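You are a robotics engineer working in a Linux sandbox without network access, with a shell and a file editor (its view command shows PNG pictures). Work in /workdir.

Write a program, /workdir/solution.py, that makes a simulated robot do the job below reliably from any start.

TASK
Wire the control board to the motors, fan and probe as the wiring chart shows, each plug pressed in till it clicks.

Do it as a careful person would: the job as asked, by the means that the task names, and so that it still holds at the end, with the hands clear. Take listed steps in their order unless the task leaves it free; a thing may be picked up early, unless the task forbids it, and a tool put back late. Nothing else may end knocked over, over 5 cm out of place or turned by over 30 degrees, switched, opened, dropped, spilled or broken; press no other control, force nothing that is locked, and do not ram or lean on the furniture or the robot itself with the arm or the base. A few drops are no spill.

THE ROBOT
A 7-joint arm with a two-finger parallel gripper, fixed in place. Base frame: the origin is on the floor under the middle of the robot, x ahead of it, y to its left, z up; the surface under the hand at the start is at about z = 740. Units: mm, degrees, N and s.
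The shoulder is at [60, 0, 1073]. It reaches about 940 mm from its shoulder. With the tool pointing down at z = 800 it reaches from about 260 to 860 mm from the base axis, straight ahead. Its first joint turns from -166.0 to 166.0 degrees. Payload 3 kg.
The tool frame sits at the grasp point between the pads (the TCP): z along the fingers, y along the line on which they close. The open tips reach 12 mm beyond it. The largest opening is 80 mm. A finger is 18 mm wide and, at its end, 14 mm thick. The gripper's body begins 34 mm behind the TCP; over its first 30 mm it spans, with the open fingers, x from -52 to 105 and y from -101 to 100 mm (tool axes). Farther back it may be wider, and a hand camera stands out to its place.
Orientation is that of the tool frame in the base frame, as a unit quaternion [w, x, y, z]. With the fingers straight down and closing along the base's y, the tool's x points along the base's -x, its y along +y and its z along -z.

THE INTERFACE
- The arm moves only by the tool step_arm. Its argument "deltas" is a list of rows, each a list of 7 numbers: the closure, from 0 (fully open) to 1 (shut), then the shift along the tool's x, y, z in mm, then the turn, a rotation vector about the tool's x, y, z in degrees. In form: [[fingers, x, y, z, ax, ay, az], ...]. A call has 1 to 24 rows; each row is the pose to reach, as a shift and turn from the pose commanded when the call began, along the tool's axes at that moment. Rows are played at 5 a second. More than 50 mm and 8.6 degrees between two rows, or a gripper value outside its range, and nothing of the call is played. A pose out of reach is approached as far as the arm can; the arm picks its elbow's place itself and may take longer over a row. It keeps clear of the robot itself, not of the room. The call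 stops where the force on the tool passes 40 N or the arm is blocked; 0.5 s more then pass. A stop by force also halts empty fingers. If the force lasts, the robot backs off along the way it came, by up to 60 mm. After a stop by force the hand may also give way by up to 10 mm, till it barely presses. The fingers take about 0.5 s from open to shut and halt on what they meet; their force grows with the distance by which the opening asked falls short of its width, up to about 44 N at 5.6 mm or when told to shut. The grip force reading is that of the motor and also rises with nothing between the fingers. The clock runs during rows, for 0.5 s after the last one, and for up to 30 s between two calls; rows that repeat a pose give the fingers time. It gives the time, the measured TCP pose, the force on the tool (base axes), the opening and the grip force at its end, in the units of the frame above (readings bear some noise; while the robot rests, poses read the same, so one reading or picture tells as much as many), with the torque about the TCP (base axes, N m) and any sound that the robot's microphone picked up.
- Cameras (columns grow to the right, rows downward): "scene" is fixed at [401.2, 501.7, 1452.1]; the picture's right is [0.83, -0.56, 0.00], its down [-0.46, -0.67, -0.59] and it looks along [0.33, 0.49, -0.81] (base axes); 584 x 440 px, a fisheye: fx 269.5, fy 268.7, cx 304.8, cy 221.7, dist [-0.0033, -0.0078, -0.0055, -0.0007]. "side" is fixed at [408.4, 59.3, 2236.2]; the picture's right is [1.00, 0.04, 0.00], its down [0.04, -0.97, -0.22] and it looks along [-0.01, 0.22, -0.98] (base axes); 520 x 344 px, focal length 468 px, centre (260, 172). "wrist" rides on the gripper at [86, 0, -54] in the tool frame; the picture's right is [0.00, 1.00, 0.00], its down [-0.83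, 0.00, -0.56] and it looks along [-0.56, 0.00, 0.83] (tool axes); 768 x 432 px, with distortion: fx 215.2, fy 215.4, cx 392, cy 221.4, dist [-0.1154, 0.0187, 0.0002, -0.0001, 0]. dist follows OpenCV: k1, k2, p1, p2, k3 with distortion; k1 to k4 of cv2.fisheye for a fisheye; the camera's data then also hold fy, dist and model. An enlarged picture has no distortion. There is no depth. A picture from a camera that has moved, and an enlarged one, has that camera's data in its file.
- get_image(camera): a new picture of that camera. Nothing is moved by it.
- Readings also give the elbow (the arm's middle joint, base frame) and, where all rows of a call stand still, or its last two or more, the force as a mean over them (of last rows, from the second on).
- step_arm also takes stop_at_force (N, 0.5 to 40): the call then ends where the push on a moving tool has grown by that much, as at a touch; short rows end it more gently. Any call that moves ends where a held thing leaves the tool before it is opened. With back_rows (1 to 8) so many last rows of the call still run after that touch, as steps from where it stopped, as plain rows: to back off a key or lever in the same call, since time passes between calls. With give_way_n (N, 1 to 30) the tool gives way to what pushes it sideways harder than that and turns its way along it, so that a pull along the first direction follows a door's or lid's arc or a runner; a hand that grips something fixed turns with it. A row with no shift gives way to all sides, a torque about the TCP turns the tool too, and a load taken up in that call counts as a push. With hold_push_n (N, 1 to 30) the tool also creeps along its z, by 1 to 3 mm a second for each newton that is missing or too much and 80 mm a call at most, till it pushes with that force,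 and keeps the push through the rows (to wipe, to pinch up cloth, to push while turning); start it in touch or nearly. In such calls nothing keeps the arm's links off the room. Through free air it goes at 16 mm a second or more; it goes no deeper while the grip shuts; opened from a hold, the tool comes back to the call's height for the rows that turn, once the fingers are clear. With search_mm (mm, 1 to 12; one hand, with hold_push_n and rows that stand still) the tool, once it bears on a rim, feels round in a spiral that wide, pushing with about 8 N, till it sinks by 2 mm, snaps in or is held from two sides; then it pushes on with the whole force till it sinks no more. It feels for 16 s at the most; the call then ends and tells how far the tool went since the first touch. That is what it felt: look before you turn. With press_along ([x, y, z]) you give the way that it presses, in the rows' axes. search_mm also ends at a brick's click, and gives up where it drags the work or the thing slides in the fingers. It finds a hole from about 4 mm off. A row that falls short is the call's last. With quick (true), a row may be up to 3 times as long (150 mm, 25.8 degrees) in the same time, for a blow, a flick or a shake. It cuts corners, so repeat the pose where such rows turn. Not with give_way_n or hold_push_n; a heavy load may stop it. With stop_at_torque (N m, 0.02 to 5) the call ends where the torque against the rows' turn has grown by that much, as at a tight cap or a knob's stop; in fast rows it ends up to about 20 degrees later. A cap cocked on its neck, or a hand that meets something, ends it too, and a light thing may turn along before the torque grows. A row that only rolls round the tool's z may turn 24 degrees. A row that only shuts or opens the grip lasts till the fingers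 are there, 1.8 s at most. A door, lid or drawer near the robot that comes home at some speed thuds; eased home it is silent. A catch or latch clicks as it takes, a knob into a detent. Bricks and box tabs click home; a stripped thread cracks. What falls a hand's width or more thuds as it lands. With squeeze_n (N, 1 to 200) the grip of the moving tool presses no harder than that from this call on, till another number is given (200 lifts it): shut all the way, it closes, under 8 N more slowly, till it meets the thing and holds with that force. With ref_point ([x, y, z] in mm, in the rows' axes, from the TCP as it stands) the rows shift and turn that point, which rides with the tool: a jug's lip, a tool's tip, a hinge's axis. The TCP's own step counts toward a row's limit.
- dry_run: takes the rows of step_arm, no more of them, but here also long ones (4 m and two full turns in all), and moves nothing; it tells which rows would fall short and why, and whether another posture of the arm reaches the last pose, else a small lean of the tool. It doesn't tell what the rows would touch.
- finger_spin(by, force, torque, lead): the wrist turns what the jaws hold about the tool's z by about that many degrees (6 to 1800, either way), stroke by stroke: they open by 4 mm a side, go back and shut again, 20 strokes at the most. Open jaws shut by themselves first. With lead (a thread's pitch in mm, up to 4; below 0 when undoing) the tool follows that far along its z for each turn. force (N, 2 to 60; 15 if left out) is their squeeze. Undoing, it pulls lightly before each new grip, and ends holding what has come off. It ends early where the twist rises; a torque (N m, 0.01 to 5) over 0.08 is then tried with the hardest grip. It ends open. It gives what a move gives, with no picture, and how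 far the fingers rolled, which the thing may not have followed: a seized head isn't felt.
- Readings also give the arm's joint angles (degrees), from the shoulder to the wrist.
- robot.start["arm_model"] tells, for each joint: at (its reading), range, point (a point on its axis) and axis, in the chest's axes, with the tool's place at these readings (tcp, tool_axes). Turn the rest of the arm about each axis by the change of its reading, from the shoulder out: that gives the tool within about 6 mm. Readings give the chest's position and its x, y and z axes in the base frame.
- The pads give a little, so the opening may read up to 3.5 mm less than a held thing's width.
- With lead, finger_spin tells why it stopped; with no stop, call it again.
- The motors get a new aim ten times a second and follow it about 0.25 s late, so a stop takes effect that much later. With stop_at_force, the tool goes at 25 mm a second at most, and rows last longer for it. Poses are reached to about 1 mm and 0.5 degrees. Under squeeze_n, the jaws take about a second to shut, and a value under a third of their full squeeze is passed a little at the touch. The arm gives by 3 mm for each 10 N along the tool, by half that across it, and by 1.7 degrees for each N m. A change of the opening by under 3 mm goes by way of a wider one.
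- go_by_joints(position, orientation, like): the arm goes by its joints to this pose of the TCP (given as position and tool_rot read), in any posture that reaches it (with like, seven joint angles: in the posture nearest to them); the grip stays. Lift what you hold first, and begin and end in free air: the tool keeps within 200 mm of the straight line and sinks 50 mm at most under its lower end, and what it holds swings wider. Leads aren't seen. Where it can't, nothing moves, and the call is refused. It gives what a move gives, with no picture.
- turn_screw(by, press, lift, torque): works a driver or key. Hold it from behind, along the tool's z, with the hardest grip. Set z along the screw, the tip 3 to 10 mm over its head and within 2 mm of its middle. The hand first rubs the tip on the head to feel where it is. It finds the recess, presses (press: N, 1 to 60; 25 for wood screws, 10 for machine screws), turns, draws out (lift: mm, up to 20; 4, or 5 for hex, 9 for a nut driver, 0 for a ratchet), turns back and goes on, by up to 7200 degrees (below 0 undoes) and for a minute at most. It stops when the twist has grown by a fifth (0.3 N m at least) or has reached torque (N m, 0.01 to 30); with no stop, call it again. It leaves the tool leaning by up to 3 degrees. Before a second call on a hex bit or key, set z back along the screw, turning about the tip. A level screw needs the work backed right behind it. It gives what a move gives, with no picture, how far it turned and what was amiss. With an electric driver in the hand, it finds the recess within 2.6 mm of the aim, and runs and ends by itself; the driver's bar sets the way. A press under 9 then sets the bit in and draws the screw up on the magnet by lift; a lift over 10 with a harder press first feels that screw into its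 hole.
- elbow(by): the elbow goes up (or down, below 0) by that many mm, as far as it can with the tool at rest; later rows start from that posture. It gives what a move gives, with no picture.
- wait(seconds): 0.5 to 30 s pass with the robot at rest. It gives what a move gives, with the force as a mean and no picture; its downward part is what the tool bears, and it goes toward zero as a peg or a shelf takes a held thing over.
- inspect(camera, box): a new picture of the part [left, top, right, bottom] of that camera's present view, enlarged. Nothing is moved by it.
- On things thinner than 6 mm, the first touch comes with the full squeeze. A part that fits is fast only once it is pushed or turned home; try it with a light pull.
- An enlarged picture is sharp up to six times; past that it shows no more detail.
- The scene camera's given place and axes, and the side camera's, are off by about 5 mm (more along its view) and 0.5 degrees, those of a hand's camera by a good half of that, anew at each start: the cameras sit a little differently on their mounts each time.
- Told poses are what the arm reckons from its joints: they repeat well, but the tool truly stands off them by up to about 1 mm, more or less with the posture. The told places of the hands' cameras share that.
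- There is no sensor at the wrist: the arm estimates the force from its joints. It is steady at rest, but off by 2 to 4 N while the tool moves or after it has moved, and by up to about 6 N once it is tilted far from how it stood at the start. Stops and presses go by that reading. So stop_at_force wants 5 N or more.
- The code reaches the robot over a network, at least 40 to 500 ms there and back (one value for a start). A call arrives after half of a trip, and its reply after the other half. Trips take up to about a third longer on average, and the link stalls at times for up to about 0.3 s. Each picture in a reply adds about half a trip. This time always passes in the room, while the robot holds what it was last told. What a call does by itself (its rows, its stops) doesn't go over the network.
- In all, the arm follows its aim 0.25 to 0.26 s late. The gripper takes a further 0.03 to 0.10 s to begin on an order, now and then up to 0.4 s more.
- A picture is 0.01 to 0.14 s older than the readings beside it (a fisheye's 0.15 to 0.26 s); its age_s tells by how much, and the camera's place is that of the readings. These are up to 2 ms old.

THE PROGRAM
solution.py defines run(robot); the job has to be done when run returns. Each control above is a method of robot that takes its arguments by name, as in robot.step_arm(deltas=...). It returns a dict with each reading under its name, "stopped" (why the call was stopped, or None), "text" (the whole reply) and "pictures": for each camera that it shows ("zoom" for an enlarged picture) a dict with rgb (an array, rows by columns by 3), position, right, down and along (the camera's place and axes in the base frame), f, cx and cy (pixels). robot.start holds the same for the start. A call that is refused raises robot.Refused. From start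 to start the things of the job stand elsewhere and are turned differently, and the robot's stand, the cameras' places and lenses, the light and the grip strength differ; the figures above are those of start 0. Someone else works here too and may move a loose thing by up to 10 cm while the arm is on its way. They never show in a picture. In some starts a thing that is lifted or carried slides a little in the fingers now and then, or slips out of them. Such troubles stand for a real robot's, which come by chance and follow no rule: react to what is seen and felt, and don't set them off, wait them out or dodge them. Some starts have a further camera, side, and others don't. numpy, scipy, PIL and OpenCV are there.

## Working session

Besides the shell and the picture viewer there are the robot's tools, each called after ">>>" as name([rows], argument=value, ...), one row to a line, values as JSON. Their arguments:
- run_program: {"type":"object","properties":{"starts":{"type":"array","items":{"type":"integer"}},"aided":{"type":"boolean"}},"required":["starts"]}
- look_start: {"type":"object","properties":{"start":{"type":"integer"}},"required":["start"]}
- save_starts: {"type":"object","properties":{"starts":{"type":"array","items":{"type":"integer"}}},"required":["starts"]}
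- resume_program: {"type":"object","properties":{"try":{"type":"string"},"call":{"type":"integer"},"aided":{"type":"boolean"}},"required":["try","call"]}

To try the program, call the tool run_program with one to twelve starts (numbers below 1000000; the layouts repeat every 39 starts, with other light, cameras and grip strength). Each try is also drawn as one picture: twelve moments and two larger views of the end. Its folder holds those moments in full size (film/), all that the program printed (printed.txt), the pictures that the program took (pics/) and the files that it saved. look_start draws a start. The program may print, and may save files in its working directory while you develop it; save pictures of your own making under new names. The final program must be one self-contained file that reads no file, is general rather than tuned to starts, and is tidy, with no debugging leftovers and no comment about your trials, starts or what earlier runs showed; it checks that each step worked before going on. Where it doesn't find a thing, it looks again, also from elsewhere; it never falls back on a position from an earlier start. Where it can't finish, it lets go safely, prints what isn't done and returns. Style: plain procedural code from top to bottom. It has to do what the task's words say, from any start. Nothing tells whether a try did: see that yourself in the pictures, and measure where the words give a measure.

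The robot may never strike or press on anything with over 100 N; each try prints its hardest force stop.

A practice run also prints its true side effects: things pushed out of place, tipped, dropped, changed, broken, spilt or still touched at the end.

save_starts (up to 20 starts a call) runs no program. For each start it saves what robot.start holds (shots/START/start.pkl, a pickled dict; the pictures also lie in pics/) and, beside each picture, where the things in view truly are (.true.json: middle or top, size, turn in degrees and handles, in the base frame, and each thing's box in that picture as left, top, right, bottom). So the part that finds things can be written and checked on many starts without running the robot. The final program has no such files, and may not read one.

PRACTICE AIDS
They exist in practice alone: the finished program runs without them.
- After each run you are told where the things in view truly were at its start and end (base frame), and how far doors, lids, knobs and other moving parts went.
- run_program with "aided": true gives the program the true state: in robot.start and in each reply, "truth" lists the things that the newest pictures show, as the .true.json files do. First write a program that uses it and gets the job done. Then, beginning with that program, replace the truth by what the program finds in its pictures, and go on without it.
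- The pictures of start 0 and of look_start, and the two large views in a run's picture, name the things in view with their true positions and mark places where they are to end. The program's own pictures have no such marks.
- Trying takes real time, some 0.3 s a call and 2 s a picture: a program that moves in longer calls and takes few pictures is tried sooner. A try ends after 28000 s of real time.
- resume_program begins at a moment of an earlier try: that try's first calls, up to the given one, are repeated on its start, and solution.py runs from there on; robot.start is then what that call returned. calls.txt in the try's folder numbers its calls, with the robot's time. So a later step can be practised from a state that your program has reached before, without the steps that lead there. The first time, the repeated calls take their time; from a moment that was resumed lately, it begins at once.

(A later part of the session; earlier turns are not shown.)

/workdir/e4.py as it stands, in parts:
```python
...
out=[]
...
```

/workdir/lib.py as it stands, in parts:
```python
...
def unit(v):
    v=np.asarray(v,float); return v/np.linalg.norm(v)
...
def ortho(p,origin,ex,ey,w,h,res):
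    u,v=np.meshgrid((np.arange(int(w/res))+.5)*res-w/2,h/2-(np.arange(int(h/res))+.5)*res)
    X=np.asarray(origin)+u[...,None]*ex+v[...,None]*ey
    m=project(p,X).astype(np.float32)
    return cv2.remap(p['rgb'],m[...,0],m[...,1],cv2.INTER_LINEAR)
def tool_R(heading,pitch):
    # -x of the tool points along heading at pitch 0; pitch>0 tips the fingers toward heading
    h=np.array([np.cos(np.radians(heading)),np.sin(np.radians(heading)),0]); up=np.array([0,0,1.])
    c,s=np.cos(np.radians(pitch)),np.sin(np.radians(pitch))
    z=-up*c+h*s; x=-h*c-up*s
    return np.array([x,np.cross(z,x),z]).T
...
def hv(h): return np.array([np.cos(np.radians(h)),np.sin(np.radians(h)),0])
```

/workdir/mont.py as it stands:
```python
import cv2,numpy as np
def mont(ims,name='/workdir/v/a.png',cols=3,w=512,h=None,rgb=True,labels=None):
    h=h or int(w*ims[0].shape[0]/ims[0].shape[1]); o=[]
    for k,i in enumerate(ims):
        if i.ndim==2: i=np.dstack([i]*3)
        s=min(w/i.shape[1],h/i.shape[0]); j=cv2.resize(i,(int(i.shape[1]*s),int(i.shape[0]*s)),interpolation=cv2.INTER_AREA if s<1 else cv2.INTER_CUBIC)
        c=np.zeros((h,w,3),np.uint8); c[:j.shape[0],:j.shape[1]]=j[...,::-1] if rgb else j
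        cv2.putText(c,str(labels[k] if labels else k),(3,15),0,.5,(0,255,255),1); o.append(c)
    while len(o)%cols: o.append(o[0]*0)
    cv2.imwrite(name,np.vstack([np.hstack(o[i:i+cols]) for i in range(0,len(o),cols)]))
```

View /workdir/v/a.png

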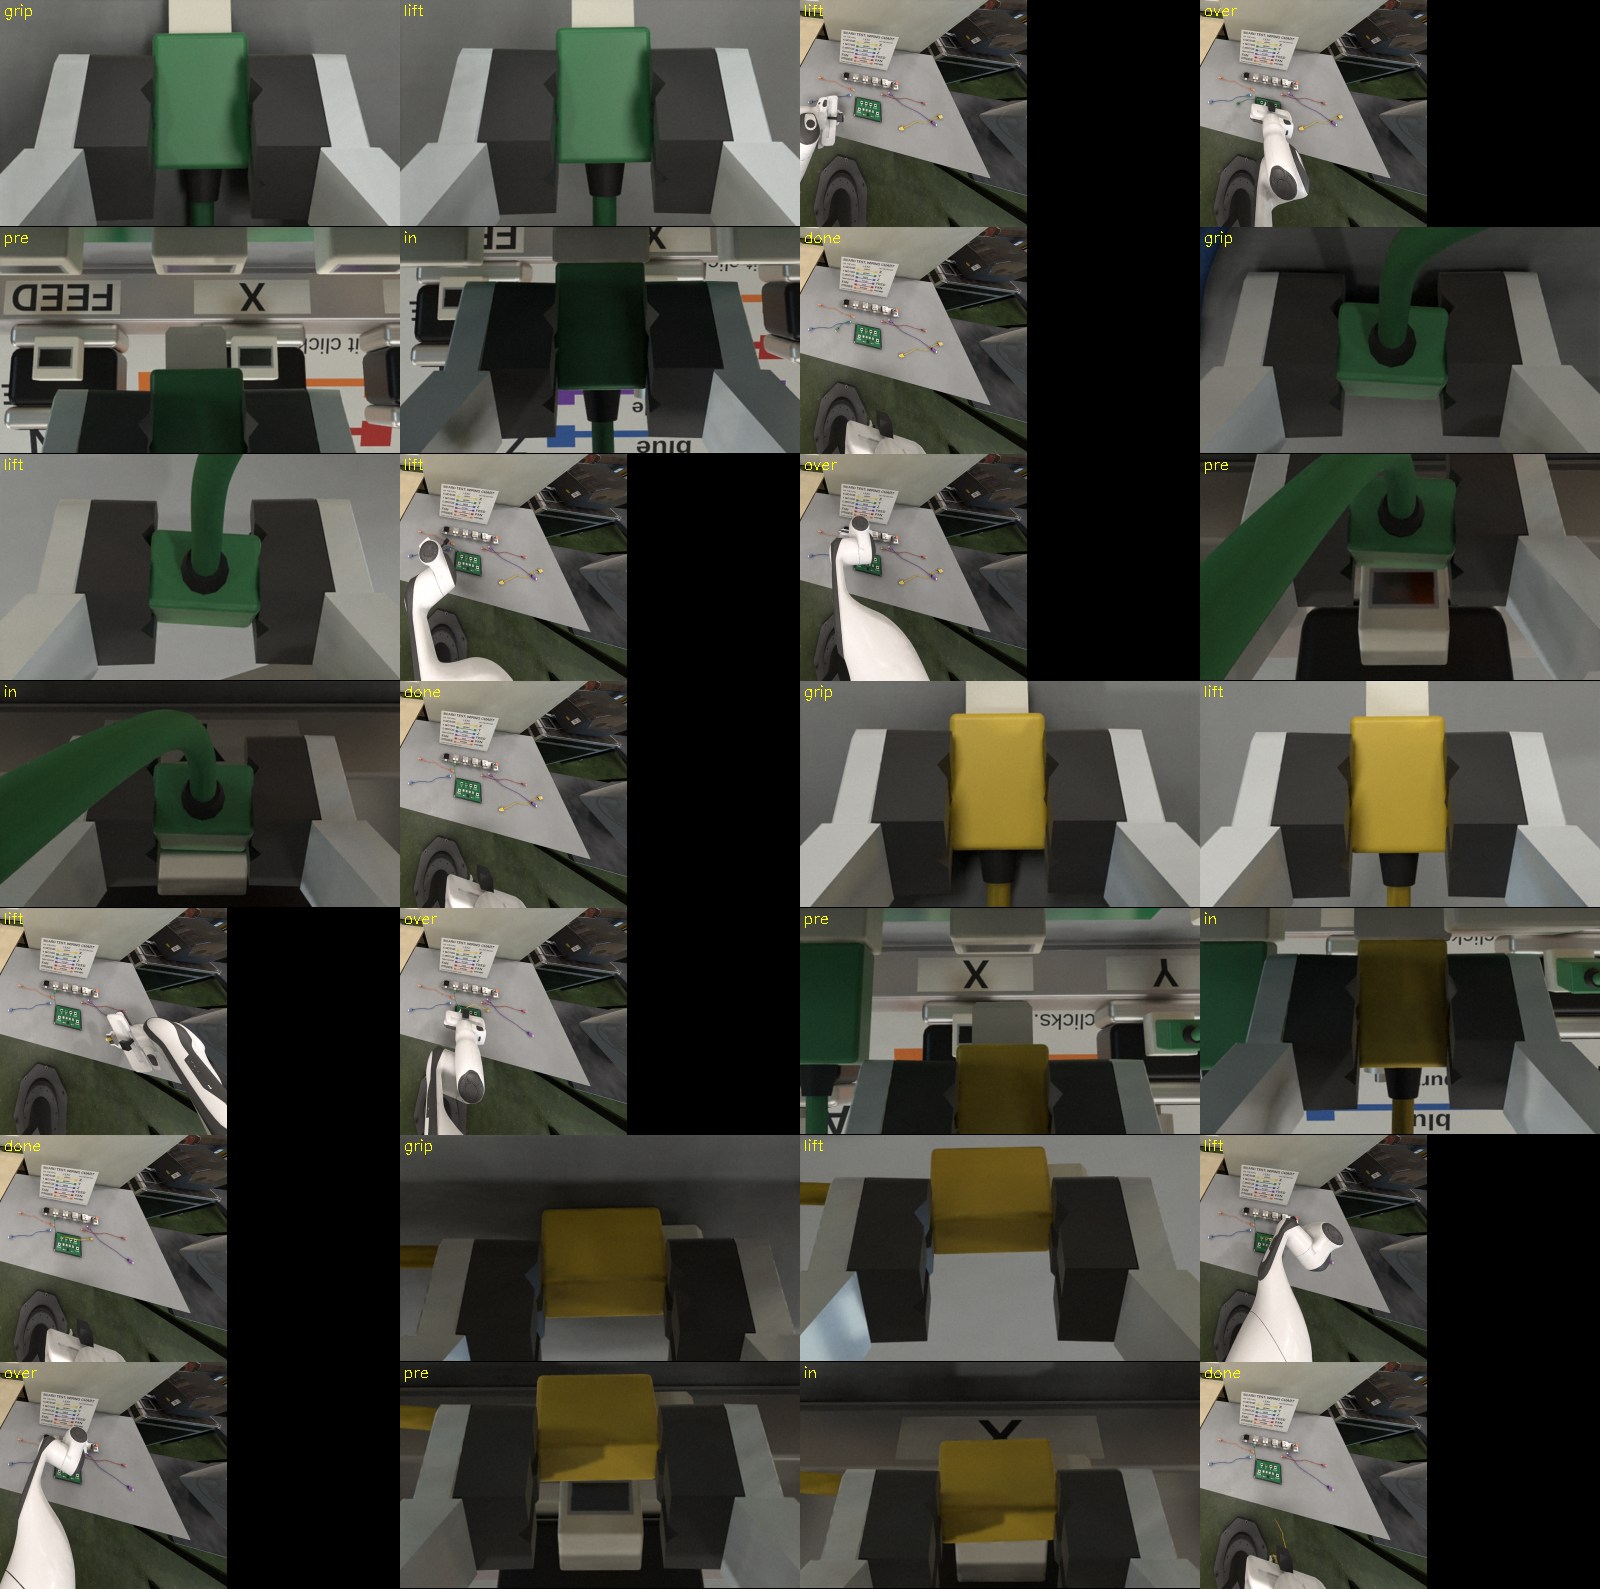

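```bash
cd /workdir; grep '^\[' runs/006_start0/printed.txt; sed 's/q=\[[^]]*\]//; s/stop=None {}//; s/M=\[[^]]*\]//' runs/006_start0/printed.txt | cut -c1-150 | sed -n 84,106p; python3 -c "
from mont import *;import pickle
o=pickle.load(open('runs/006_start0/out.pkl','rb'))
o=[z for z in o if z['tag'] in('done','over')]
mont([z['rgb'][170:330,50:290] for z in o],cols=4,w=400,labels=[z['tag'] for z in o]); print(o[0]['rgb'].shape,o[0]['f'])"
```

```text
[([130.0, 643.0, 745.0], 55.0, 90, [740.0, 750.0]), ([359.0, 486.0, 745.0], -125.0, 90, [740.0, 750.0])]
[([366.0, 566.0, 749.0], 103.0, 63, [737.0, 761.0]), ([527.0, 449.0, 775.0], 135.0, 1, [761.0, 788.0])]
[([541.0, 594.0, 777.0], -44.0, 85, [771.0, 783.0]), ([528.0, 449.0, 775.0], 135.0, 1, [761.0, 788.0])]
[([620.0, 235.0, 745.0], 67.0, 90, [740.0, 750.0]), ([875.0, 127.0, 745.0], -114.0, 90, [740.0, 750.0])]
[([506.0, 471.0, 774.0], 134.0, 0, [761.0, 788.0]), ([669.0, 351.0, 751.0], 154.0, 60, [737.0, 764.0])]
[([362.0, 160.0, 701.0], -86.0, 13, [686.0, 715.0]), ([349.0, 254.0, 932.0], -145.0, 92, [924.0, 941.0])]
[([212.0, 675.0, 745.0], 64.0, 90, [740.0, 750.0]), ([462.0, 555.0, 745.0], -116.0, 90, [740.0, 750.0])]
[([383.0, 607.0, 745.0], 70.0, 90, [740.0, 750.0]), ([573.0, 432.0, 763.0], 179.0, 94, [757.0, 770.0])]
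[([696.0, 444.0, 776.0], -45.0, 90, [771.0, 781.0]), ([657.0, 319.0, 751.0], -154.0, 72, [738.0, 763.0])]
t=190.6 P=[453.3, 559.7, 901.0] F=[-2.6, 1.4, 0.3]  w=25.2 g=0.1  stop=None {'heard': 'thud, thud, thud'}
t=194.2 P=[452.3, 559.1, 754.8] F=[-2.4, 1.1, 0.0]  w=25.2 g=0.0   [453.09524757 559.34313795 755.4078513 ]
grip t=195.7 P=[452.5, 559.0, 755.0] F=[-2.3, 0.5, 0.5]  w=13.9 g=44.2  
t=204.5 P=[541.1, 422.1, 840.1] F=[-1.5, 1.9, -1.2]  w=13.9 g=43.4  
t=209.3 P=[542.5, 420.1, 799.2] F=[1.7, -5.0, 22.5]  w=13.9 g=43.8   [541.45032844 420.437125   792.00253807]
0 -7.0 t=210.4 P=[542.3, 420.1, 799.0] F=[1.9, -5.1, 26.8]  w=13.9 g=43.8  
1 -1.8 t=211.5 P=[541.5, 421.0, 793.8] F=[-0.1, -1.3, 19.0]  w=13.9 g=44.0  
2 -1.6 t=212.6 P=[541.7, 421.2, 793.6] F=[0.1, -2.4, 20.8]  w=13.9 g=44.5  
3 -0.8 t=213.7 P=[541.6, 421.3, 792.8] F=[1.2, -2.5, 23.4]  w=13.9 g=43.8  
4 -0.4 t=214.8 P=[541.6, 421.4, 792.4] F=[0.9, -2.5, 24.5]  w=13.9 g=44.1  
5 0.0 t=215.8 P=[541.5, 421.5, 792.0] F=[0.3, -2.2, 26.1]  w=13.9 g=44.0  
6 0.8 t=216.9 P=[541.6, 421.4, 791.2] F=[-0.2, -3.4, 28.0]  w=13.9 g=44.4  
7 1.5 t=218.0 P=[541.3, 421.7, 790.5] F=[0.3, -3.2, 29.9]  w=13.9 g=44.7  
8 1.7 t=219.1 P=[541.3, 421.6, 790.3] F=[0.2, -3.6, 32.7]  w=13.9 g=44.1  
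9 2.0 t=220.2 P=[541.2, 421.3, 790.0] F=[-0.4, -4.4, 34.5]  w=13.9 g=43.9  
10 2.3 t=221.3 P=[541.2, 421.3, 789.7] F=[-1.2, -5.0, 36.5]  w=13.9 g=44.0  
11 3.1 t=222.3 P=[541.4, 421.1, 788.9] F=[-0.9, -4.9, 38.6]  w=13.9 g=43.9  
open t=226.1 P=[542.3, 421.9, 797.3] F=[0.9, -2.9, 2.3]  w=17.9 g=0.2  stop=None {'out of reach, approached as far as the arm can': "row 1 (row 1: the
t=227.6 P=[529.7, 410.1, 785.6] F=[1.8, -1.7, 3.2]  w=17.9 g=0.1  stop=None {'out of reach, approached as far as the arm can': 'row 3 (row 3: joint 6 
[([383.0, 607.0, 745.0], 70.0, 90, [740.0, 750.0]), ([573.0, 432.0, 763.0], 179.0, 94, [757.0, 770.0])]
t=236.4 P=[386.9, 604.9, 897.6] F=[-0.8, -0.3, 0.6]  w=25.0 g=0.0  
t=240.0 P=[386.7, 604.8, 752.1] F=[-0.3, -2.4, 0.6]  w=25.0 g=0.1   [387.22861679 605.46090936 752.8       ]
grip t=241.4 P=[386.6, 604.7, 752.0] F=[-1.0, -1.7, 0.5]  w=13.9 g=43.7  
(584, 584, 3) 216.2
```

View /workdir/v/a.png

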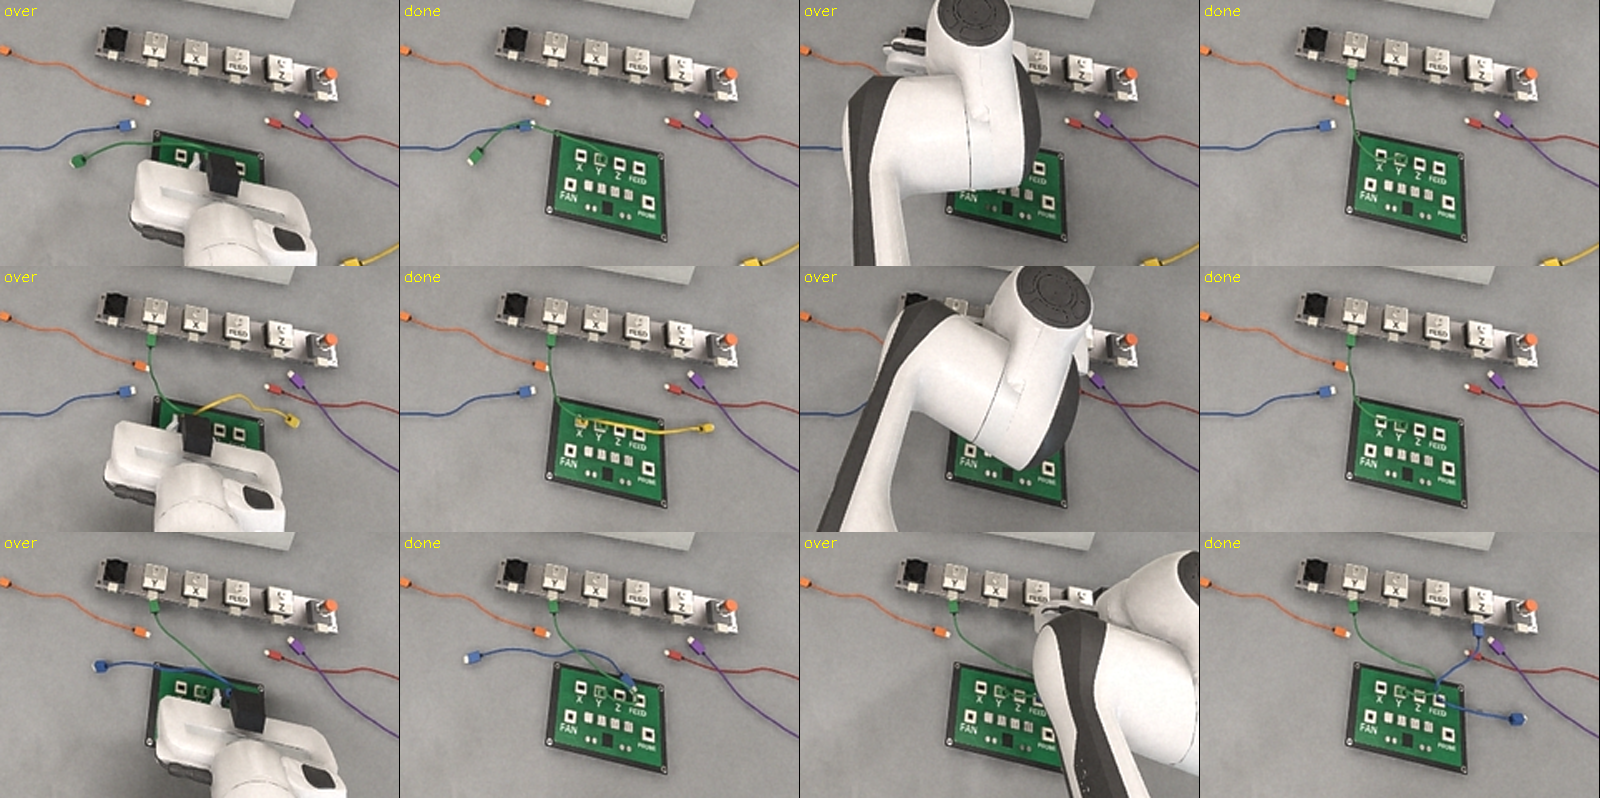

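```bash
cd /workdir; grep -o '^.\{0,6\}t=[0-9.]* P=[^]]*]\|q=\[[^]]*\]' runs/006_start0/printed.txt | paste - - | grep -v '^[0-9]' | cut -c1-120; grep -m2 -o "out of reach.*" runs/006_start0/printed.txt
cat > lay.py <<'EOF'
from lib import *; import json
np.set_printoptions(precision=0,suppress=True,linewidth=200)
out={}
for s in range(39):
    d=pickle.load(open(f'shots/{s}/start.pkl','rb')); best=None
    for c,p in d['pictures'].items():
        im=ortho(p,[450,200,758],np.array([1,0,0]),np.array([0,1,0]),700,1000,2).astype(np.float32)+1
        m=((im[...,1]>1.35*im[...,0])&(im[...,1]>1.1*im[...,2])&(im[...,2]>.95*im[...,0])&(im[...,1]>30)).astype(np.uint8)
        m=cv2.morphologyEx(m,cv2.MORPH_CLOSE,np.ones((7,7)))
        for k in cv2.findContours(m,0,2)[0]:
            (x,y),(w,h),a=cv2.minAreaRect(k)
            if w<h: w,h,a=h,w,a+90
            e=abs(w*2-150)+abs(h*2-95)
            if best is None or e<best[0]: best=(e,c,np.array([100+2*x,700-2*y]),(-a+90)%180-90)
    out[s]=best
    v=hv(best[3]+90)[:2]; u=hv(best[3])[:2]; row=best[2]+v*27
    print(s,round(best[0]),best[1],row,round(best[3]),np.array([(row-[60,0])@u,(row-[60,0])@v]),d['chest position'][2],d['arm_model']['point'][0][0],end=' | ' if s%2==0 else '\n')
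pickle.dump(out,open('lay.pkl','wb'))
EOF
python3 lay.py
```

```text
t=5.1 P=[350.9, 491.6, 899.7]	q=[66.6, 27.7, 6.5, 110.7, -53.2, 72.8, -41.0]
t=8.7 P=[350.6, 491.4, 755.6]	q=[67.0, 45.3, 4.9, 104.6, -58.0, 65.7, -31.4]
grip t=10.2 P=[350.5, 491.5, 755.7]	q=[67.0, 45.3, 5.0, 104.6, -58.0, 65.7, -31.4]
t=18.6 P=[519.9, 441.8, 840.6]	q=[61.1, 37.9, -25.5, 125.3, -34.7, -26.2, 38.5]
t=23.5 P=[519.7, 440.8, 793.5]	q=[62.1, 45.7, -25.7, 122.7, -29.7, -30.7, 36.9]
q=[62.1, 45.9, -25.7, 122.7, -29.6, -30.7, 36.9]	1 0.4 t=25.7 P=[519.5, 440.8, 791.4]
q=[62.1, 46.1, -25.7, 122.6, -29.6, -30.8, 36.9]	2 1.7 t=26.8 P=[520.1, 441.5, 790.1]
q=[62.0, 46.3, -25.6, 122.3, -29.5, -30.8, 36.8]	3 1.8 t=27.8 P=[520.1, 441.5, 790.0]
q=[62.0, 46.3, -25.6, 122.3, -29.5, -30.8, 36.8]	4 2.2 t=28.9 P=[520.0, 441.5, 789.6]
q=[62.0, 46.5, -25.6, 122.3, -29.3, -31.0, 36.8]	5 3.4 t=30.0 P=[519.8, 441.6, 788.4]
q=[62.1, 46.7, -25.6, 122.2, -29.1, -31.2, 36.7]	6 4.1 t=31.1 P=[519.8, 441.7, 787.7]
q=[62.2, 46.9, -25.6, 122.2, -29.0, -31.3, 36.7]	7 4.5 t=32.2 P=[519.7, 441.6, 787.3]
q=[62.3, 47.1, -25.7, 122.2, -28.7, -31.7, 36.5]	8 7.2 t=33.3 P=[519.8, 441.6, 784.6]
q=[62.2, 47.4, -25.7, 122.0, -28.5, -31.7, 36.5]	9 7.5 t=34.4 P=[519.8, 441.7, 784.3]
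q=[62.2, 47.5, -25.6, 121.9, -28.5, -31.8, 36.5]	q=[62.2, 47.7, -25.6, 121.9, -28.3, -32.0, 36.5]
q=[62.3, 47.7, -25.7, 121.9, -28.2, -32.2, 36.4]	open t=39.3 P=[519.8, 441.6, 784.1]
q=[62.2, 47.6, -25.6, 122.0, -28.1, -32.1, 36.3]	t=40.8 P=[504.0, 425.0, 797.7]
q=[63.9, 43.7, -27.0, 127.6, -28.0, -32.8, 35.1]	t=50.9 P=[371.4, 567.2, 899.3]
q=[19.1, 40.3, 48.5, 102.8, -36.9, 54.3, -109.6]	t=54.2 P=[369.9, 567.6, 753.1]
q=[26.7, 54.5, 37.5, 99.7, -46.8, 42.2, -104.2]	grip t=55.7 P=[369.8, 567.8, 752.8]
q=[26.7, 54.5, 37.4, 99.7, -46.8, 42.2, -104.2]	t=65.9 P=[523.4, 576.5, 840.0]
q=[40.5, 51.3, 14.7, 76.5, -14.5, 54.0, 13.5]	t=71.0 P=[532.6, 586.7, 784.8]
q=[41.7, 60.1, 13.9, 68.8, -14.8, 53.1, 12.7]	q=[41.7, 60.4, 13.8, 68.3, -14.8, 53.2, 12.6]
q=[42.5, 63.0, 13.7, 63.1, -14.6, 56.5, 11.9]	q=[42.5, 63.3, 13.7, 62.6, -14.6, 56.7, 11.9]
open t=87.1 P=[539.1, 593.1, 784.5]	q=[42.6, 62.4, 13.4, 64.4, -15.1, 55.2, 12.2]
t=88.6 P=[545.7, 599.0, 813.9]	q=[42.6, 61.6, 13.9, 61.3, -14.2, 59.1, 11.8]
t=97.9 P=[628.3, 231.8, 899.3]	q=[9.9, 50.3, 4.2, 70.1, 24.8, 101.8, 32.3]
t=101.5 P=[628.5, 230.9, 755.0]	q=[10.5, 65.3, 4.1, 64.7, 23.8, 92.7, 28.7]
grip t=103.0 P=[628.5, 231.1, 755.1]	q=[10.5, 65.3, 4.1, 64.7, 23.8, 92.7, 28.7]
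t=111.0 P=[498.9, 462.4, 839.5]	q=[46.3, 34.8, 2.2, 128.4, 8.4, -23.4, -6.2]
t=115.9 P=[499.2, 462.6, 792.4]	q=[44.6, 42.5, 3.6, 125.1, 6.7, -27.9, -5.5]
q=[44.6, 42.6, 3.6, 124.9, 6.6, -28.0, -5.5]	1 1.3 t=118.1 P=[499.0, 463.5, 789.8]
q=[44.8, 42.8, 3.5, 124.8, 6.9, -27.7, -5.6]	2 1.7 t=119.2 P=[499.0, 463.5, 789.4]
q=[44.8, 42.9, 3.5, 124.7, 6.9, -28.0, -5.6]	3 2.2 t=120.3 P=[498.8, 463.4, 788.9]
q=[44.8, 43.1, 3.5, 124.7, 6.8, -28.1, -5.6]	4 3.1 t=121.4 P=[499.0, 463.4, 788.0]
q=[44.8, 43.2, 3.5, 124.6, 6.8, -28.3, -5.6]	5 3.5 t=122.5 P=[499.0, 463.4, 787.6]
q=[44.8, 43.3, 3.5, 124.6, 6.8, -28.4, -5.6]	6 4.0 t=123.5 P=[499.0, 463.2, 787.1]
q=[44.8, 43.5, 3.5, 124.5, 6.8, -28.6, -5.5]	7 4.4 t=124.6 P=[499.0, 463.2, 786.7]
q=[44.8, 43.6, 3.5, 124.5, 6.8, -28.7, -5.5]	8 7.4 t=125.7 P=[499.1, 463.3, 783.7]
q=[44.7, 44.0, 3.5, 124.3, 6.7, -28.8, -5.5]	9 7.9 t=126.8 P=[499.0, 463.3, 783.2]
q=[44.8, 44.1, 3.5, 124.2, 6.7, -29.0, -5.5]	q=[44.7, 44.2, 3.5, 124.2, 6.7, -29.1, -5.5]
q=[44.7, 44.2, 3.5, 124.2, 6.7, -29.2, -5.5]	open t=131.3 P=[498.7, 463.3, 783.0]
q=[44.8, 44.2, 3.5, 124.3, 6.7, -29.3, -5.5]	t=132.7 P=[483.8, 447.9, 796.4]
q=[44.6, 40.3, 3.8, 129.6, 6.9, -30.2, -5.5]	t=142.9 P=[671.4, 355.8, 899.7]
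q=[74.5, 61.6, -64.3, 84.1, 57.1, 70.9, 118.7]	t=146.4 P=[671.6, 354.6, 764.1]
q=[69.8, 71.7, -55.1, 81.5, 63.2, 60.6, 117.4]	grip t=147.9 P=[671.5, 354.5, 764.4]
q=[69.8, 71.6, -55.1, 81.6, 63.2, 60.6, 117.3]	t=158.3 P=[574.6, 525.5, 840.1]
q=[72.4, 57.2, -38.1, 76.6, 37.3, 58.9, -17.3]	t=163.1 P=[583.5, 535.3, 795.3]
q=[68.9, 63.5, -35.2, 70.2, 37.8, 57.6, -16.1]	0 0.4 t=164.2 P=[585.4, 536.3, 795.1]
q=[68.6, 63.9, -35.1, 69.3, 37.7, 57.9, -15.9]	1 1.3 t=165.2 P=[586.0, 537.0, 795.2]
q=[68.5, 64.1, -35.1, 68.9, 37.6, 58.1, -15.8]	2 3.0 t=166.3 P=[586.8, 538.6, 795.6]
q=[68.2, 64.4, -35.1, 68.2, 37.6, 58.4, -15.6]	3 4.7 t=167.4 P=[588.8, 539.0, 795.7]
q=[67.9, 64.7, -35.0, 67.5, 37.5, 58.7, -15.5]	4 6.5 t=168.5 P=[589.2, 541.1, 795.2]
q=[67.7, 65.1, -34.9, 66.8, 37.4, 58.9, -15.3]	5 7.3 t=169.6 P=[589.8, 541.7, 795.5]
q=[67.6, 65.3, -34.9, 66.4, 37.4, 59.1, -15.2]	6 9.2 t=170.7 P=[591.5, 542.7, 795.7]
q=[67.2, 65.7, -34.8, 65.4, 37.3, 59.5, -15.0]	7 9.3 t=171.7 P=[591.5, 542.8, 795.6]
q=[67.1, 65.8, -34.8, 65.2, 37.2, 59.7, -14.9]	8 9.7 t=172.8 P=[591.8, 543.0, 795.4]
q=[66.8, 66.1, -34.7, 64.3, 37.0, 60.4, -14.8]	9 9.7 t=173.9 P=[591.8, 543.1, 794.8]
q=[66.6, 66.4, -34.7, 63.9, 36.9, 60.7, -14.6]	q=[66.5, 66.6, -34.7, 63.5, 36.9, 61.0, -14.5]
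q=[66.2, 66.9, -34.6, 62.8, 36.7, 61.6, -14.2]	open t=178.8 P=[591.8, 543.1, 793.3]
q=[66.4, 66.7, -34.5, 63.3, 36.7, 61.4, -14.3]	t=180.3 P=[596.0, 548.1, 825.5]
q=[66.7, 64.1, -35.1, 63.4, 35.5, 62.5, -13.7]	t=190.6 P=[453.3, 559.7, 901.0]
q=[96.9, 46.1, -39.1, 95.5, -29.3, 52.4, -67.9]	t=194.2 P=[452.3, 559.1, 754.8]
q=[92.5, 62.5, -34.7, 88.9, -27.1, 45.4, -60.5]	grip t=195.7 P=[452.5, 559.0, 755.0]
q=[92.5, 62.5, -34.8, 89.1, -27.2, 45.1, -60.2]	t=204.5 P=[541.1, 422.1, 840.1]
q=[26.4, 36.1, 17.8, 127.7, 13.6, -23.0, -22.4]	t=209.3 P=[542.5, 420.1, 799.2]
q=[25.9, 43.0, 17.6, 124.9, 11.3, -27.4, -22.4]	q=[25.6, 43.2, 17.8, 124.9, 10.9, -27.6, -22.3]
q=[26.1, 43.8, 17.6, 124.6, 11.1, -27.8, -22.4]	q=[26.0, 43.9, 17.6, 124.5, 11.0, -27.8, -22.4]
q=[25.8, 44.2, 17.7, 124.5, 10.8, -28.2, -22.3]	q=[25.8, 44.3, 17.8, 124.4, 10.7, -28.3, -22.3]
q=[25.5, 45.1, 18.0, 124.2, 10.2, -29.2, -22.1]	q=[25.4, 45.3, 18.1, 124.1, 10.0, -29.5, -22.0]
open t=226.1 P=[542.3, 421.9, 797.3]	q=[23.5, 44.7, 19.5, 124.9, 8.4, -30.4, -21.1]
t=227.6 P=[529.7, 410.1, 785.6]	q=[26.7, 44.6, 14.5, 127.5, 2.3, -32.9, -13.7]
t=236.4 P=[386.9, 604.9, 897.6]	q=[35.2, 40.5, 32.1, 92.4, -25.2, 55.1, -84.3]
t=240.0 P=[386.7, 604.8, 752.1]	q=[39.4, 55.0, 25.8, 89.6, -31.3, 42.8, -80.6]
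grip t=241.4 P=[386.6, 604.7, 752.0]	q=[39.4, 55.0, 25.8, 89.6, -31.3, 42.8, -80.6]
t=249.7 P=[676.0, 424.4, 842.2]	q=[30.2, 51.8, 6.2, 73.9, -6.3, 54.4, -7.7]
t=254.8 P=[685.5, 433.4, 782.6]	q=[30.7, 61.2, 6.0, 65.8, -6.2, 53.3, -7.5]
q=[31.3, 64.8, 6.0, 58.8, -6.2, 57.3, -7.6]	q=[31.3, 65.0, 6.0, 58.5, -6.2, 57.5, -7.6]
open t=270.6 P=[692.9, 440.6, 783.0]	q=[31.3, 64.6, 6.0, 59.2, -6.2, 57.1, -7.6]
t=272.1 P=[698.2, 446.4, 813.6]	q=[31.5, 62.7, 6.0, 58.1, -6.3, 59.5, -7.4]
out of reach, approached as far as the arm can': "row 1 (row 1: the arm can't take that pose from this posture; short by 0.0 mm and 3.0 degrees)"}
out of reach, approached as far as the arm can': 'row 3 (row 3: joint 6 at its end (1 is at the shoulder); short by 9.0 mm and 0.0 degrees)'}
0 10 wrist [529. 440.] -45 [ 21. 643.] 1073.0 60.0 | 1 12 scene [458. 448.] -45 [-35. 598.] 1073.1 60.0
2 10 scene [394. 434.] -45 [-71. 543.] 1073.1 60.0 | 3 10 wrist [396. 371.] -45 [-25. 500.] 1073.1 60.0
4 8 wrist [360. 410.] -45 [-78. 501.] 1073.0 60.0 | 5 9 wrist [487. -75.] -90 [ 75. 427.] 1073.1 60.0
6 5 scene [364. 402.] -45 [-69. 499.] 1072.9 60.0 | 7 7 scene [429. 268.] -45 [ 71. 451.] 1072.9 60.0
8 14 scene [391. 372.] -45 [-29. 497.] 1073.1 60.0 | 9 12 wrist [501. 404.] -45 [ 26. 598.] 1073.1 60.0
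10 18 side [361. 410.] -45 [-77. 503.] 1073.1 60.0 | 11 4 wrist [371. 401.] -46 [-69. 502.] 1072.9 60.0
12 11 wrist [393. 369.] -45 [-25. 496.] 1073.1 60.0 | 13 12 wrist [433. 330.] -45 [ 30. 497.] 1073.1 60.0
14 10 wrist [399. 300.] -45 [ 28. 452.] 1073.1 60.0 | 15 8 wrist [438. 404.] -45 [-18. 552.] 1073.0 60.0
16 8 wrist [392. 435.] -45 [-73. 542.] 1073.2 60.0 | 17 9 wrist [418. 470.] -44 [-69. 587.] 1072.9 60.0
18 16 scene [532. 372.] -44 [ 78. 596.] 1073.2 60.0 | 19 10 wrist [397. 440.] -45 [-73. 550.] 1073.1 60.0
20 9 scene [527.  85.] -90 [-85. 467.] 1073.0 60.0 | 21 7 side [429. 398.] -45 [-21. 542.] 1073.0 60.0
22 11 wrist [396. 368.] -45 [-23. 497.] 1073.0 60.0 | 23 11 wrist [433. 405.] -45 [-23. 550.] 1073.0 60.0
24 6 wrist [395. 361.] -45 [-18. 492.] 1073.0 60.0 | 25 12 wrist [432. 475.] -45 [-73. 599.] 1073.1 60.0
26 3 scene [488. 376.] -42 [ 62. 567.] 1073.1 60.0 | 27 12 wrist [428. 405.] -45 [-26. 547.] 1073.0 60.0
28 14 wrist [464. 375.] -45 [ 21. 550.] 1072.9 60.0 | 29 5 wrist [452. 514.] -45 [-86. 640.] 1073.0 60.0
30 11 scene [537. 359.] -45 [ 83. 591.] 1073.2 60.0 | 31 7 wrist [430. 329.] -45 [ 29. 494.] 1072.8 60.0
32 12 wrist [506. 400.] -45 [ 33. 598.] 1073.0 60.0 | 33 14 wrist [536. 368.] -45 [ 76. 596.] 1072.9 60.0
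34 3 scene [372. 396.] -45 [-59. 500.] 1073.1 60.0 | 35 21 side [537. 375.] -45 [ 72. 603.] 1073.0 60.0
36 14 scene [502. 405.] -45 [ 26. 598.] 1073.0 60.0 | 37 13 wrist [350. 399.] -46 [-89. 485.] 1073.0 60.0
38 11 wrist [539.  82.] -90 [-82. 479.] 1073.0 60.0 | 
```

```bash
cd /workdir; cat > kin.py <<'EOF'
from lib import *
np.set_printoptions(precision=0,suppress=True,linewidth=200)
d=pickle.load(open('/workdir/shots/0/start.pkl','rb')); M=d['arm_model']; CH=np.array(d['chest position'])
AT=np.array(M['at']); PT=np.array(M['point'])+CH; AX=np.array([unit(a) for a in M['axis']]); LIM=np.array(M['range'])
KX=np.array([np.cross(np.eye(3),a) for a in AX]); KK=KX@KX
TCP=np.array(M['tcp'])+CH; TA=np.array(M['tool_axes']).T
def fk(q):
    a=np.radians(q-AT); Rs=np.eye(3)+np.sin(a)[:,None,None]*KX+(1-np.cos(a))[:,None,None]*KK
    R=np.eye(3);t=np.zeros(3);ps=[];ax=[]
    for i in range(7):
        ps.append(R@PT[i]+t); ax.append(R@AX[i]); R=R@Rs[i]; t=ps[-1]-R@PT[i]
    P=R@TCP+t; ps=np.array(ps);ax=np.array(ax)
    return P,R@TA,np.vstack([np.cross(ax,P-ps).T/300,ax.T]),ps
def ik(P,R,q,n=60):
    q=np.array(q,float)
    for k in range(n):
        p,r,J,_=fk(q); e=np.r_[(P-p)/300,Rot.from_matrix(R@r.T).as_rotvec()]
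        if np.abs(e).max()<1e-4: return q
        dq=np.degrees(J.T@np.linalg.solve(J@J.T+1e-3*np.eye(6),e)); q+=dq*min(1,15/np.abs(dq).max())
def margin(q): return np.minimum(q-LIM[:,0],LIM[:,1]-q).min()
def all_ik(P,R,n=150):
    rng=np.random.default_rng(0); o=[]
    for k in range(n):
        q=ik(P,R,rng.uniform(LIM[:,0],LIM[:,1]))
        if q is None: continue
        q=(q-LIM.mean(1)+180)%360-180+LIM.mean(1)
        if margin(q)>0 and q[1]>0: o.append(q)
    return sorted(o,key=lambda q:q[6])
if __name__=='__main__':
  for u,v in [(0,420),(120,420),(-130,470),(0,550),(0,635)]:
    P=np.array([60,0,784])+hv(-45)*u+hv(45)*v; print(u,v); last=-999
    for q in all_ik(P,tool_R(45,39)):
        if q[6]-last>14: last=q[6]; ps=fk(q)[3]; print('  ',q,round(margin(q)),ps[3],ps[4],round(np.linalg.svd(fk(q)[2])[1][-1],2))
EOF
python3 kin.py
```

```text
0 420
   [ 106.   30.  -49.  148.  163.   28. -139.] 1 [  65.  213. 1320.] [261. 282. 987.] 0.34
   [ 130.   52.  -62.  151.  153.   38. -106.] 11 [ -57.  256. 1239.] [218. 278. 960.] 0.4
   [139.  66. -64. 153. 151.  45. -90.] 13 [-119.  255. 1170.] [202. 267. 945.] 0.41
   [149.  85. -62. 156. 152.  55. -71.] 12 [-177.  225. 1065.] [190. 248. 927.] 0.43
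   [ -65.   93.   60.  157. -153.   59.   62.] 6 [ 259. -252. 1014.] [297. 127. 919.] 0.43
   [ -51.   69.   64.  154. -151.   47.   86.] 13 [ 312. -193. 1150.] [323. 139. 941.] 0.41
   [ -32.   42.   59.  150. -156.   33.  118.] 1 [ 304.  -68. 1279.] [343. 173. 971.] 0.39
120 420
   [  -1.   22.   26.  142.  162.   19. -186.] 2 [ 249.   33. 1337.] [ 405.  161. 1000.] 0.26
   [  27.   19.    1.  144.  154.   23. -169.] 10 [ 222.   86. 1344.] [386. 179. 999.] 0.28
   [  72.   24.  -38.  147.  147.   31. -147.] 17 [ 166.  165. 1334.] [357. 194. 992.] 0.33
   [ 109.   51.  -64.  151.  143.   50. -116.] 21 [  45.  279. 1242.] [315. 197. 969.] 0.42
   [126.  84. -66. 155. 151.  70. -89.] 13 [ -65.  302. 1070.] [287. 181. 944.] 0.46
   [ -76.   87.   61.  150. -143.   43.   48.] 12 [ 207. -291. 1048.] [363.  41. 908.] 0.4
   [ -66.   71.   61.  147. -146.   33.   66.] 18 [ 252. -256. 1137.] [387.  43. 922.] 0.37
   [ -57.   58.   59.  144. -153.   25.   85.] 11 [ 278. -203. 1207.] [408.  54. 940.] 0.37
-130 470
   [  49.   24.   10.  136. -148.   22. -202.] 7 [ 184.  163. 1327.] [277. 353. 996.] 0.27
   [  73.   25.  -12.  134. -156.   17. -186.] 8 [ 137.  193. 1325.] [ 263.  373. 1000.] 0.25
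   [ 129.   48.  -53.  134.  156.   17. -103.] 8 [ -60.  250. 1245.] [159. 404. 958.] 0.34
   [144.  66. -61. 138. 143.  28. -72.] 20 [-146.  236. 1164.] [134. 377. 928.] 0.35
   [154.  82. -64. 141. 140.  38. -55.] 10 [-193.  207. 1082.] [130. 355. 913.] 0.38
   [ -33.   93.   68.  148. -150.   72.   82.] 6 [ 365. -106. 1024.] [263. 263. 937.] 0.49
   [ -18.   62.   65.  144. -141.   54.  105.] 14 [ 364.  -22. 1190.] [281. 285. 960.] 0.44
0 550
   [  72.   34.  -22.  122.  160.   13. -147.] 4 [ 165.  217. 1293.] [363. 371. 991.] 0.25
   [  87.   38.  -35.  124.  151.   18. -129.] 13 [ 121.  246. 1279.] [339. 376. 980.] 0.28
   [117.  62. -60. 130. 139.  36. -91.] 25 [ -10.  299. 1184.] [295. 360. 946.] 0.37
   [127.  80. -67. 133. 140.  48. -74.] 19 [ -70.  299. 1095.] [284. 344. 930.] 0.43
   [ -44.   97.   70.  135. -144.   58.   61.] 2 [ 336. -161. 1005.] [388. 219. 918.] 0.48
   [ -35.   77.   66.  133. -140.   46.   77.] 22 [ 361. -121. 1111.] [407. 225. 933.] 0.42
   [ -26.   61.   59.  130. -140.   34.   93.] 24 [ 357.  -64. 1192.] [421. 237. 947.] 0.36
0 635
   [  55.   42.   -7.  102.  161.    2. -154.] 3 [ 226.  217. 1253.] [434. 427. 995.] 0.22
   [  62.   42.  -13.  103.  150.    4. -139.] 14 [ 205.  232. 1252.] [413. 434. 987.] 0.21
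   [  79.   46.  -29.  108.  136.   12. -114.] 28 [ 153.  265. 1240.] [379. 433. 967.] 0.21
   [ 95.  54. -45. 111. 130.  21. -96.] 34 [  95.  295. 1210.] [360. 424. 951.] 0.26
   [108.  69. -60. 115. 131.  34. -80.] 30 [  30.  317. 1148.] [347. 410. 935.] 0.34
   [ 24.  48.  29. 122.  32. -31. -43.] 2 [ 302.  151. 1232.] [339. 364. 904.] 0.26
   [ 33.  44.  17. 124.  19. -28. -24.] 5 [ 280.  171. 1243.] [347. 339. 894.] 0.29
   [ 61.  46. -22. 123. -25. -29.  33.] 4 [ 223.  229. 1239.] [410. 283. 898.] 0.28
   [ 70.  50. -34. 121. -37. -32.  50.] 1 [ 202.  251. 1226.] [433. 278. 909.] 0.26
   [ -29.   89.   70.  118. -135.   49.   64.] 10 [ 375.  -83. 1049.] [452. 280. 921.] 0.43
   [ -12.   61.   53.  113. -130.   28.   87.] 32 [ 368.    1. 1182.] [477. 292. 942.] 0.3
   [  11.   46.   29.  108. -136.   12.  114.] 5 [ 325.   93. 1240.] [493. 319. 967.] 0.21
```

```bash
cd /workdir; python3 -c "
from mont import *;import pickle
o=pickle.load(open('runs/006_start0/out.pkl','rb'))
o=[o[i] for i in (32,33,35,36,39,40)]
mont([z['rgb'] for z in o],cols=3,w=500,labels=[z['tag'] for z in o])"
```

```text
(no output)
```

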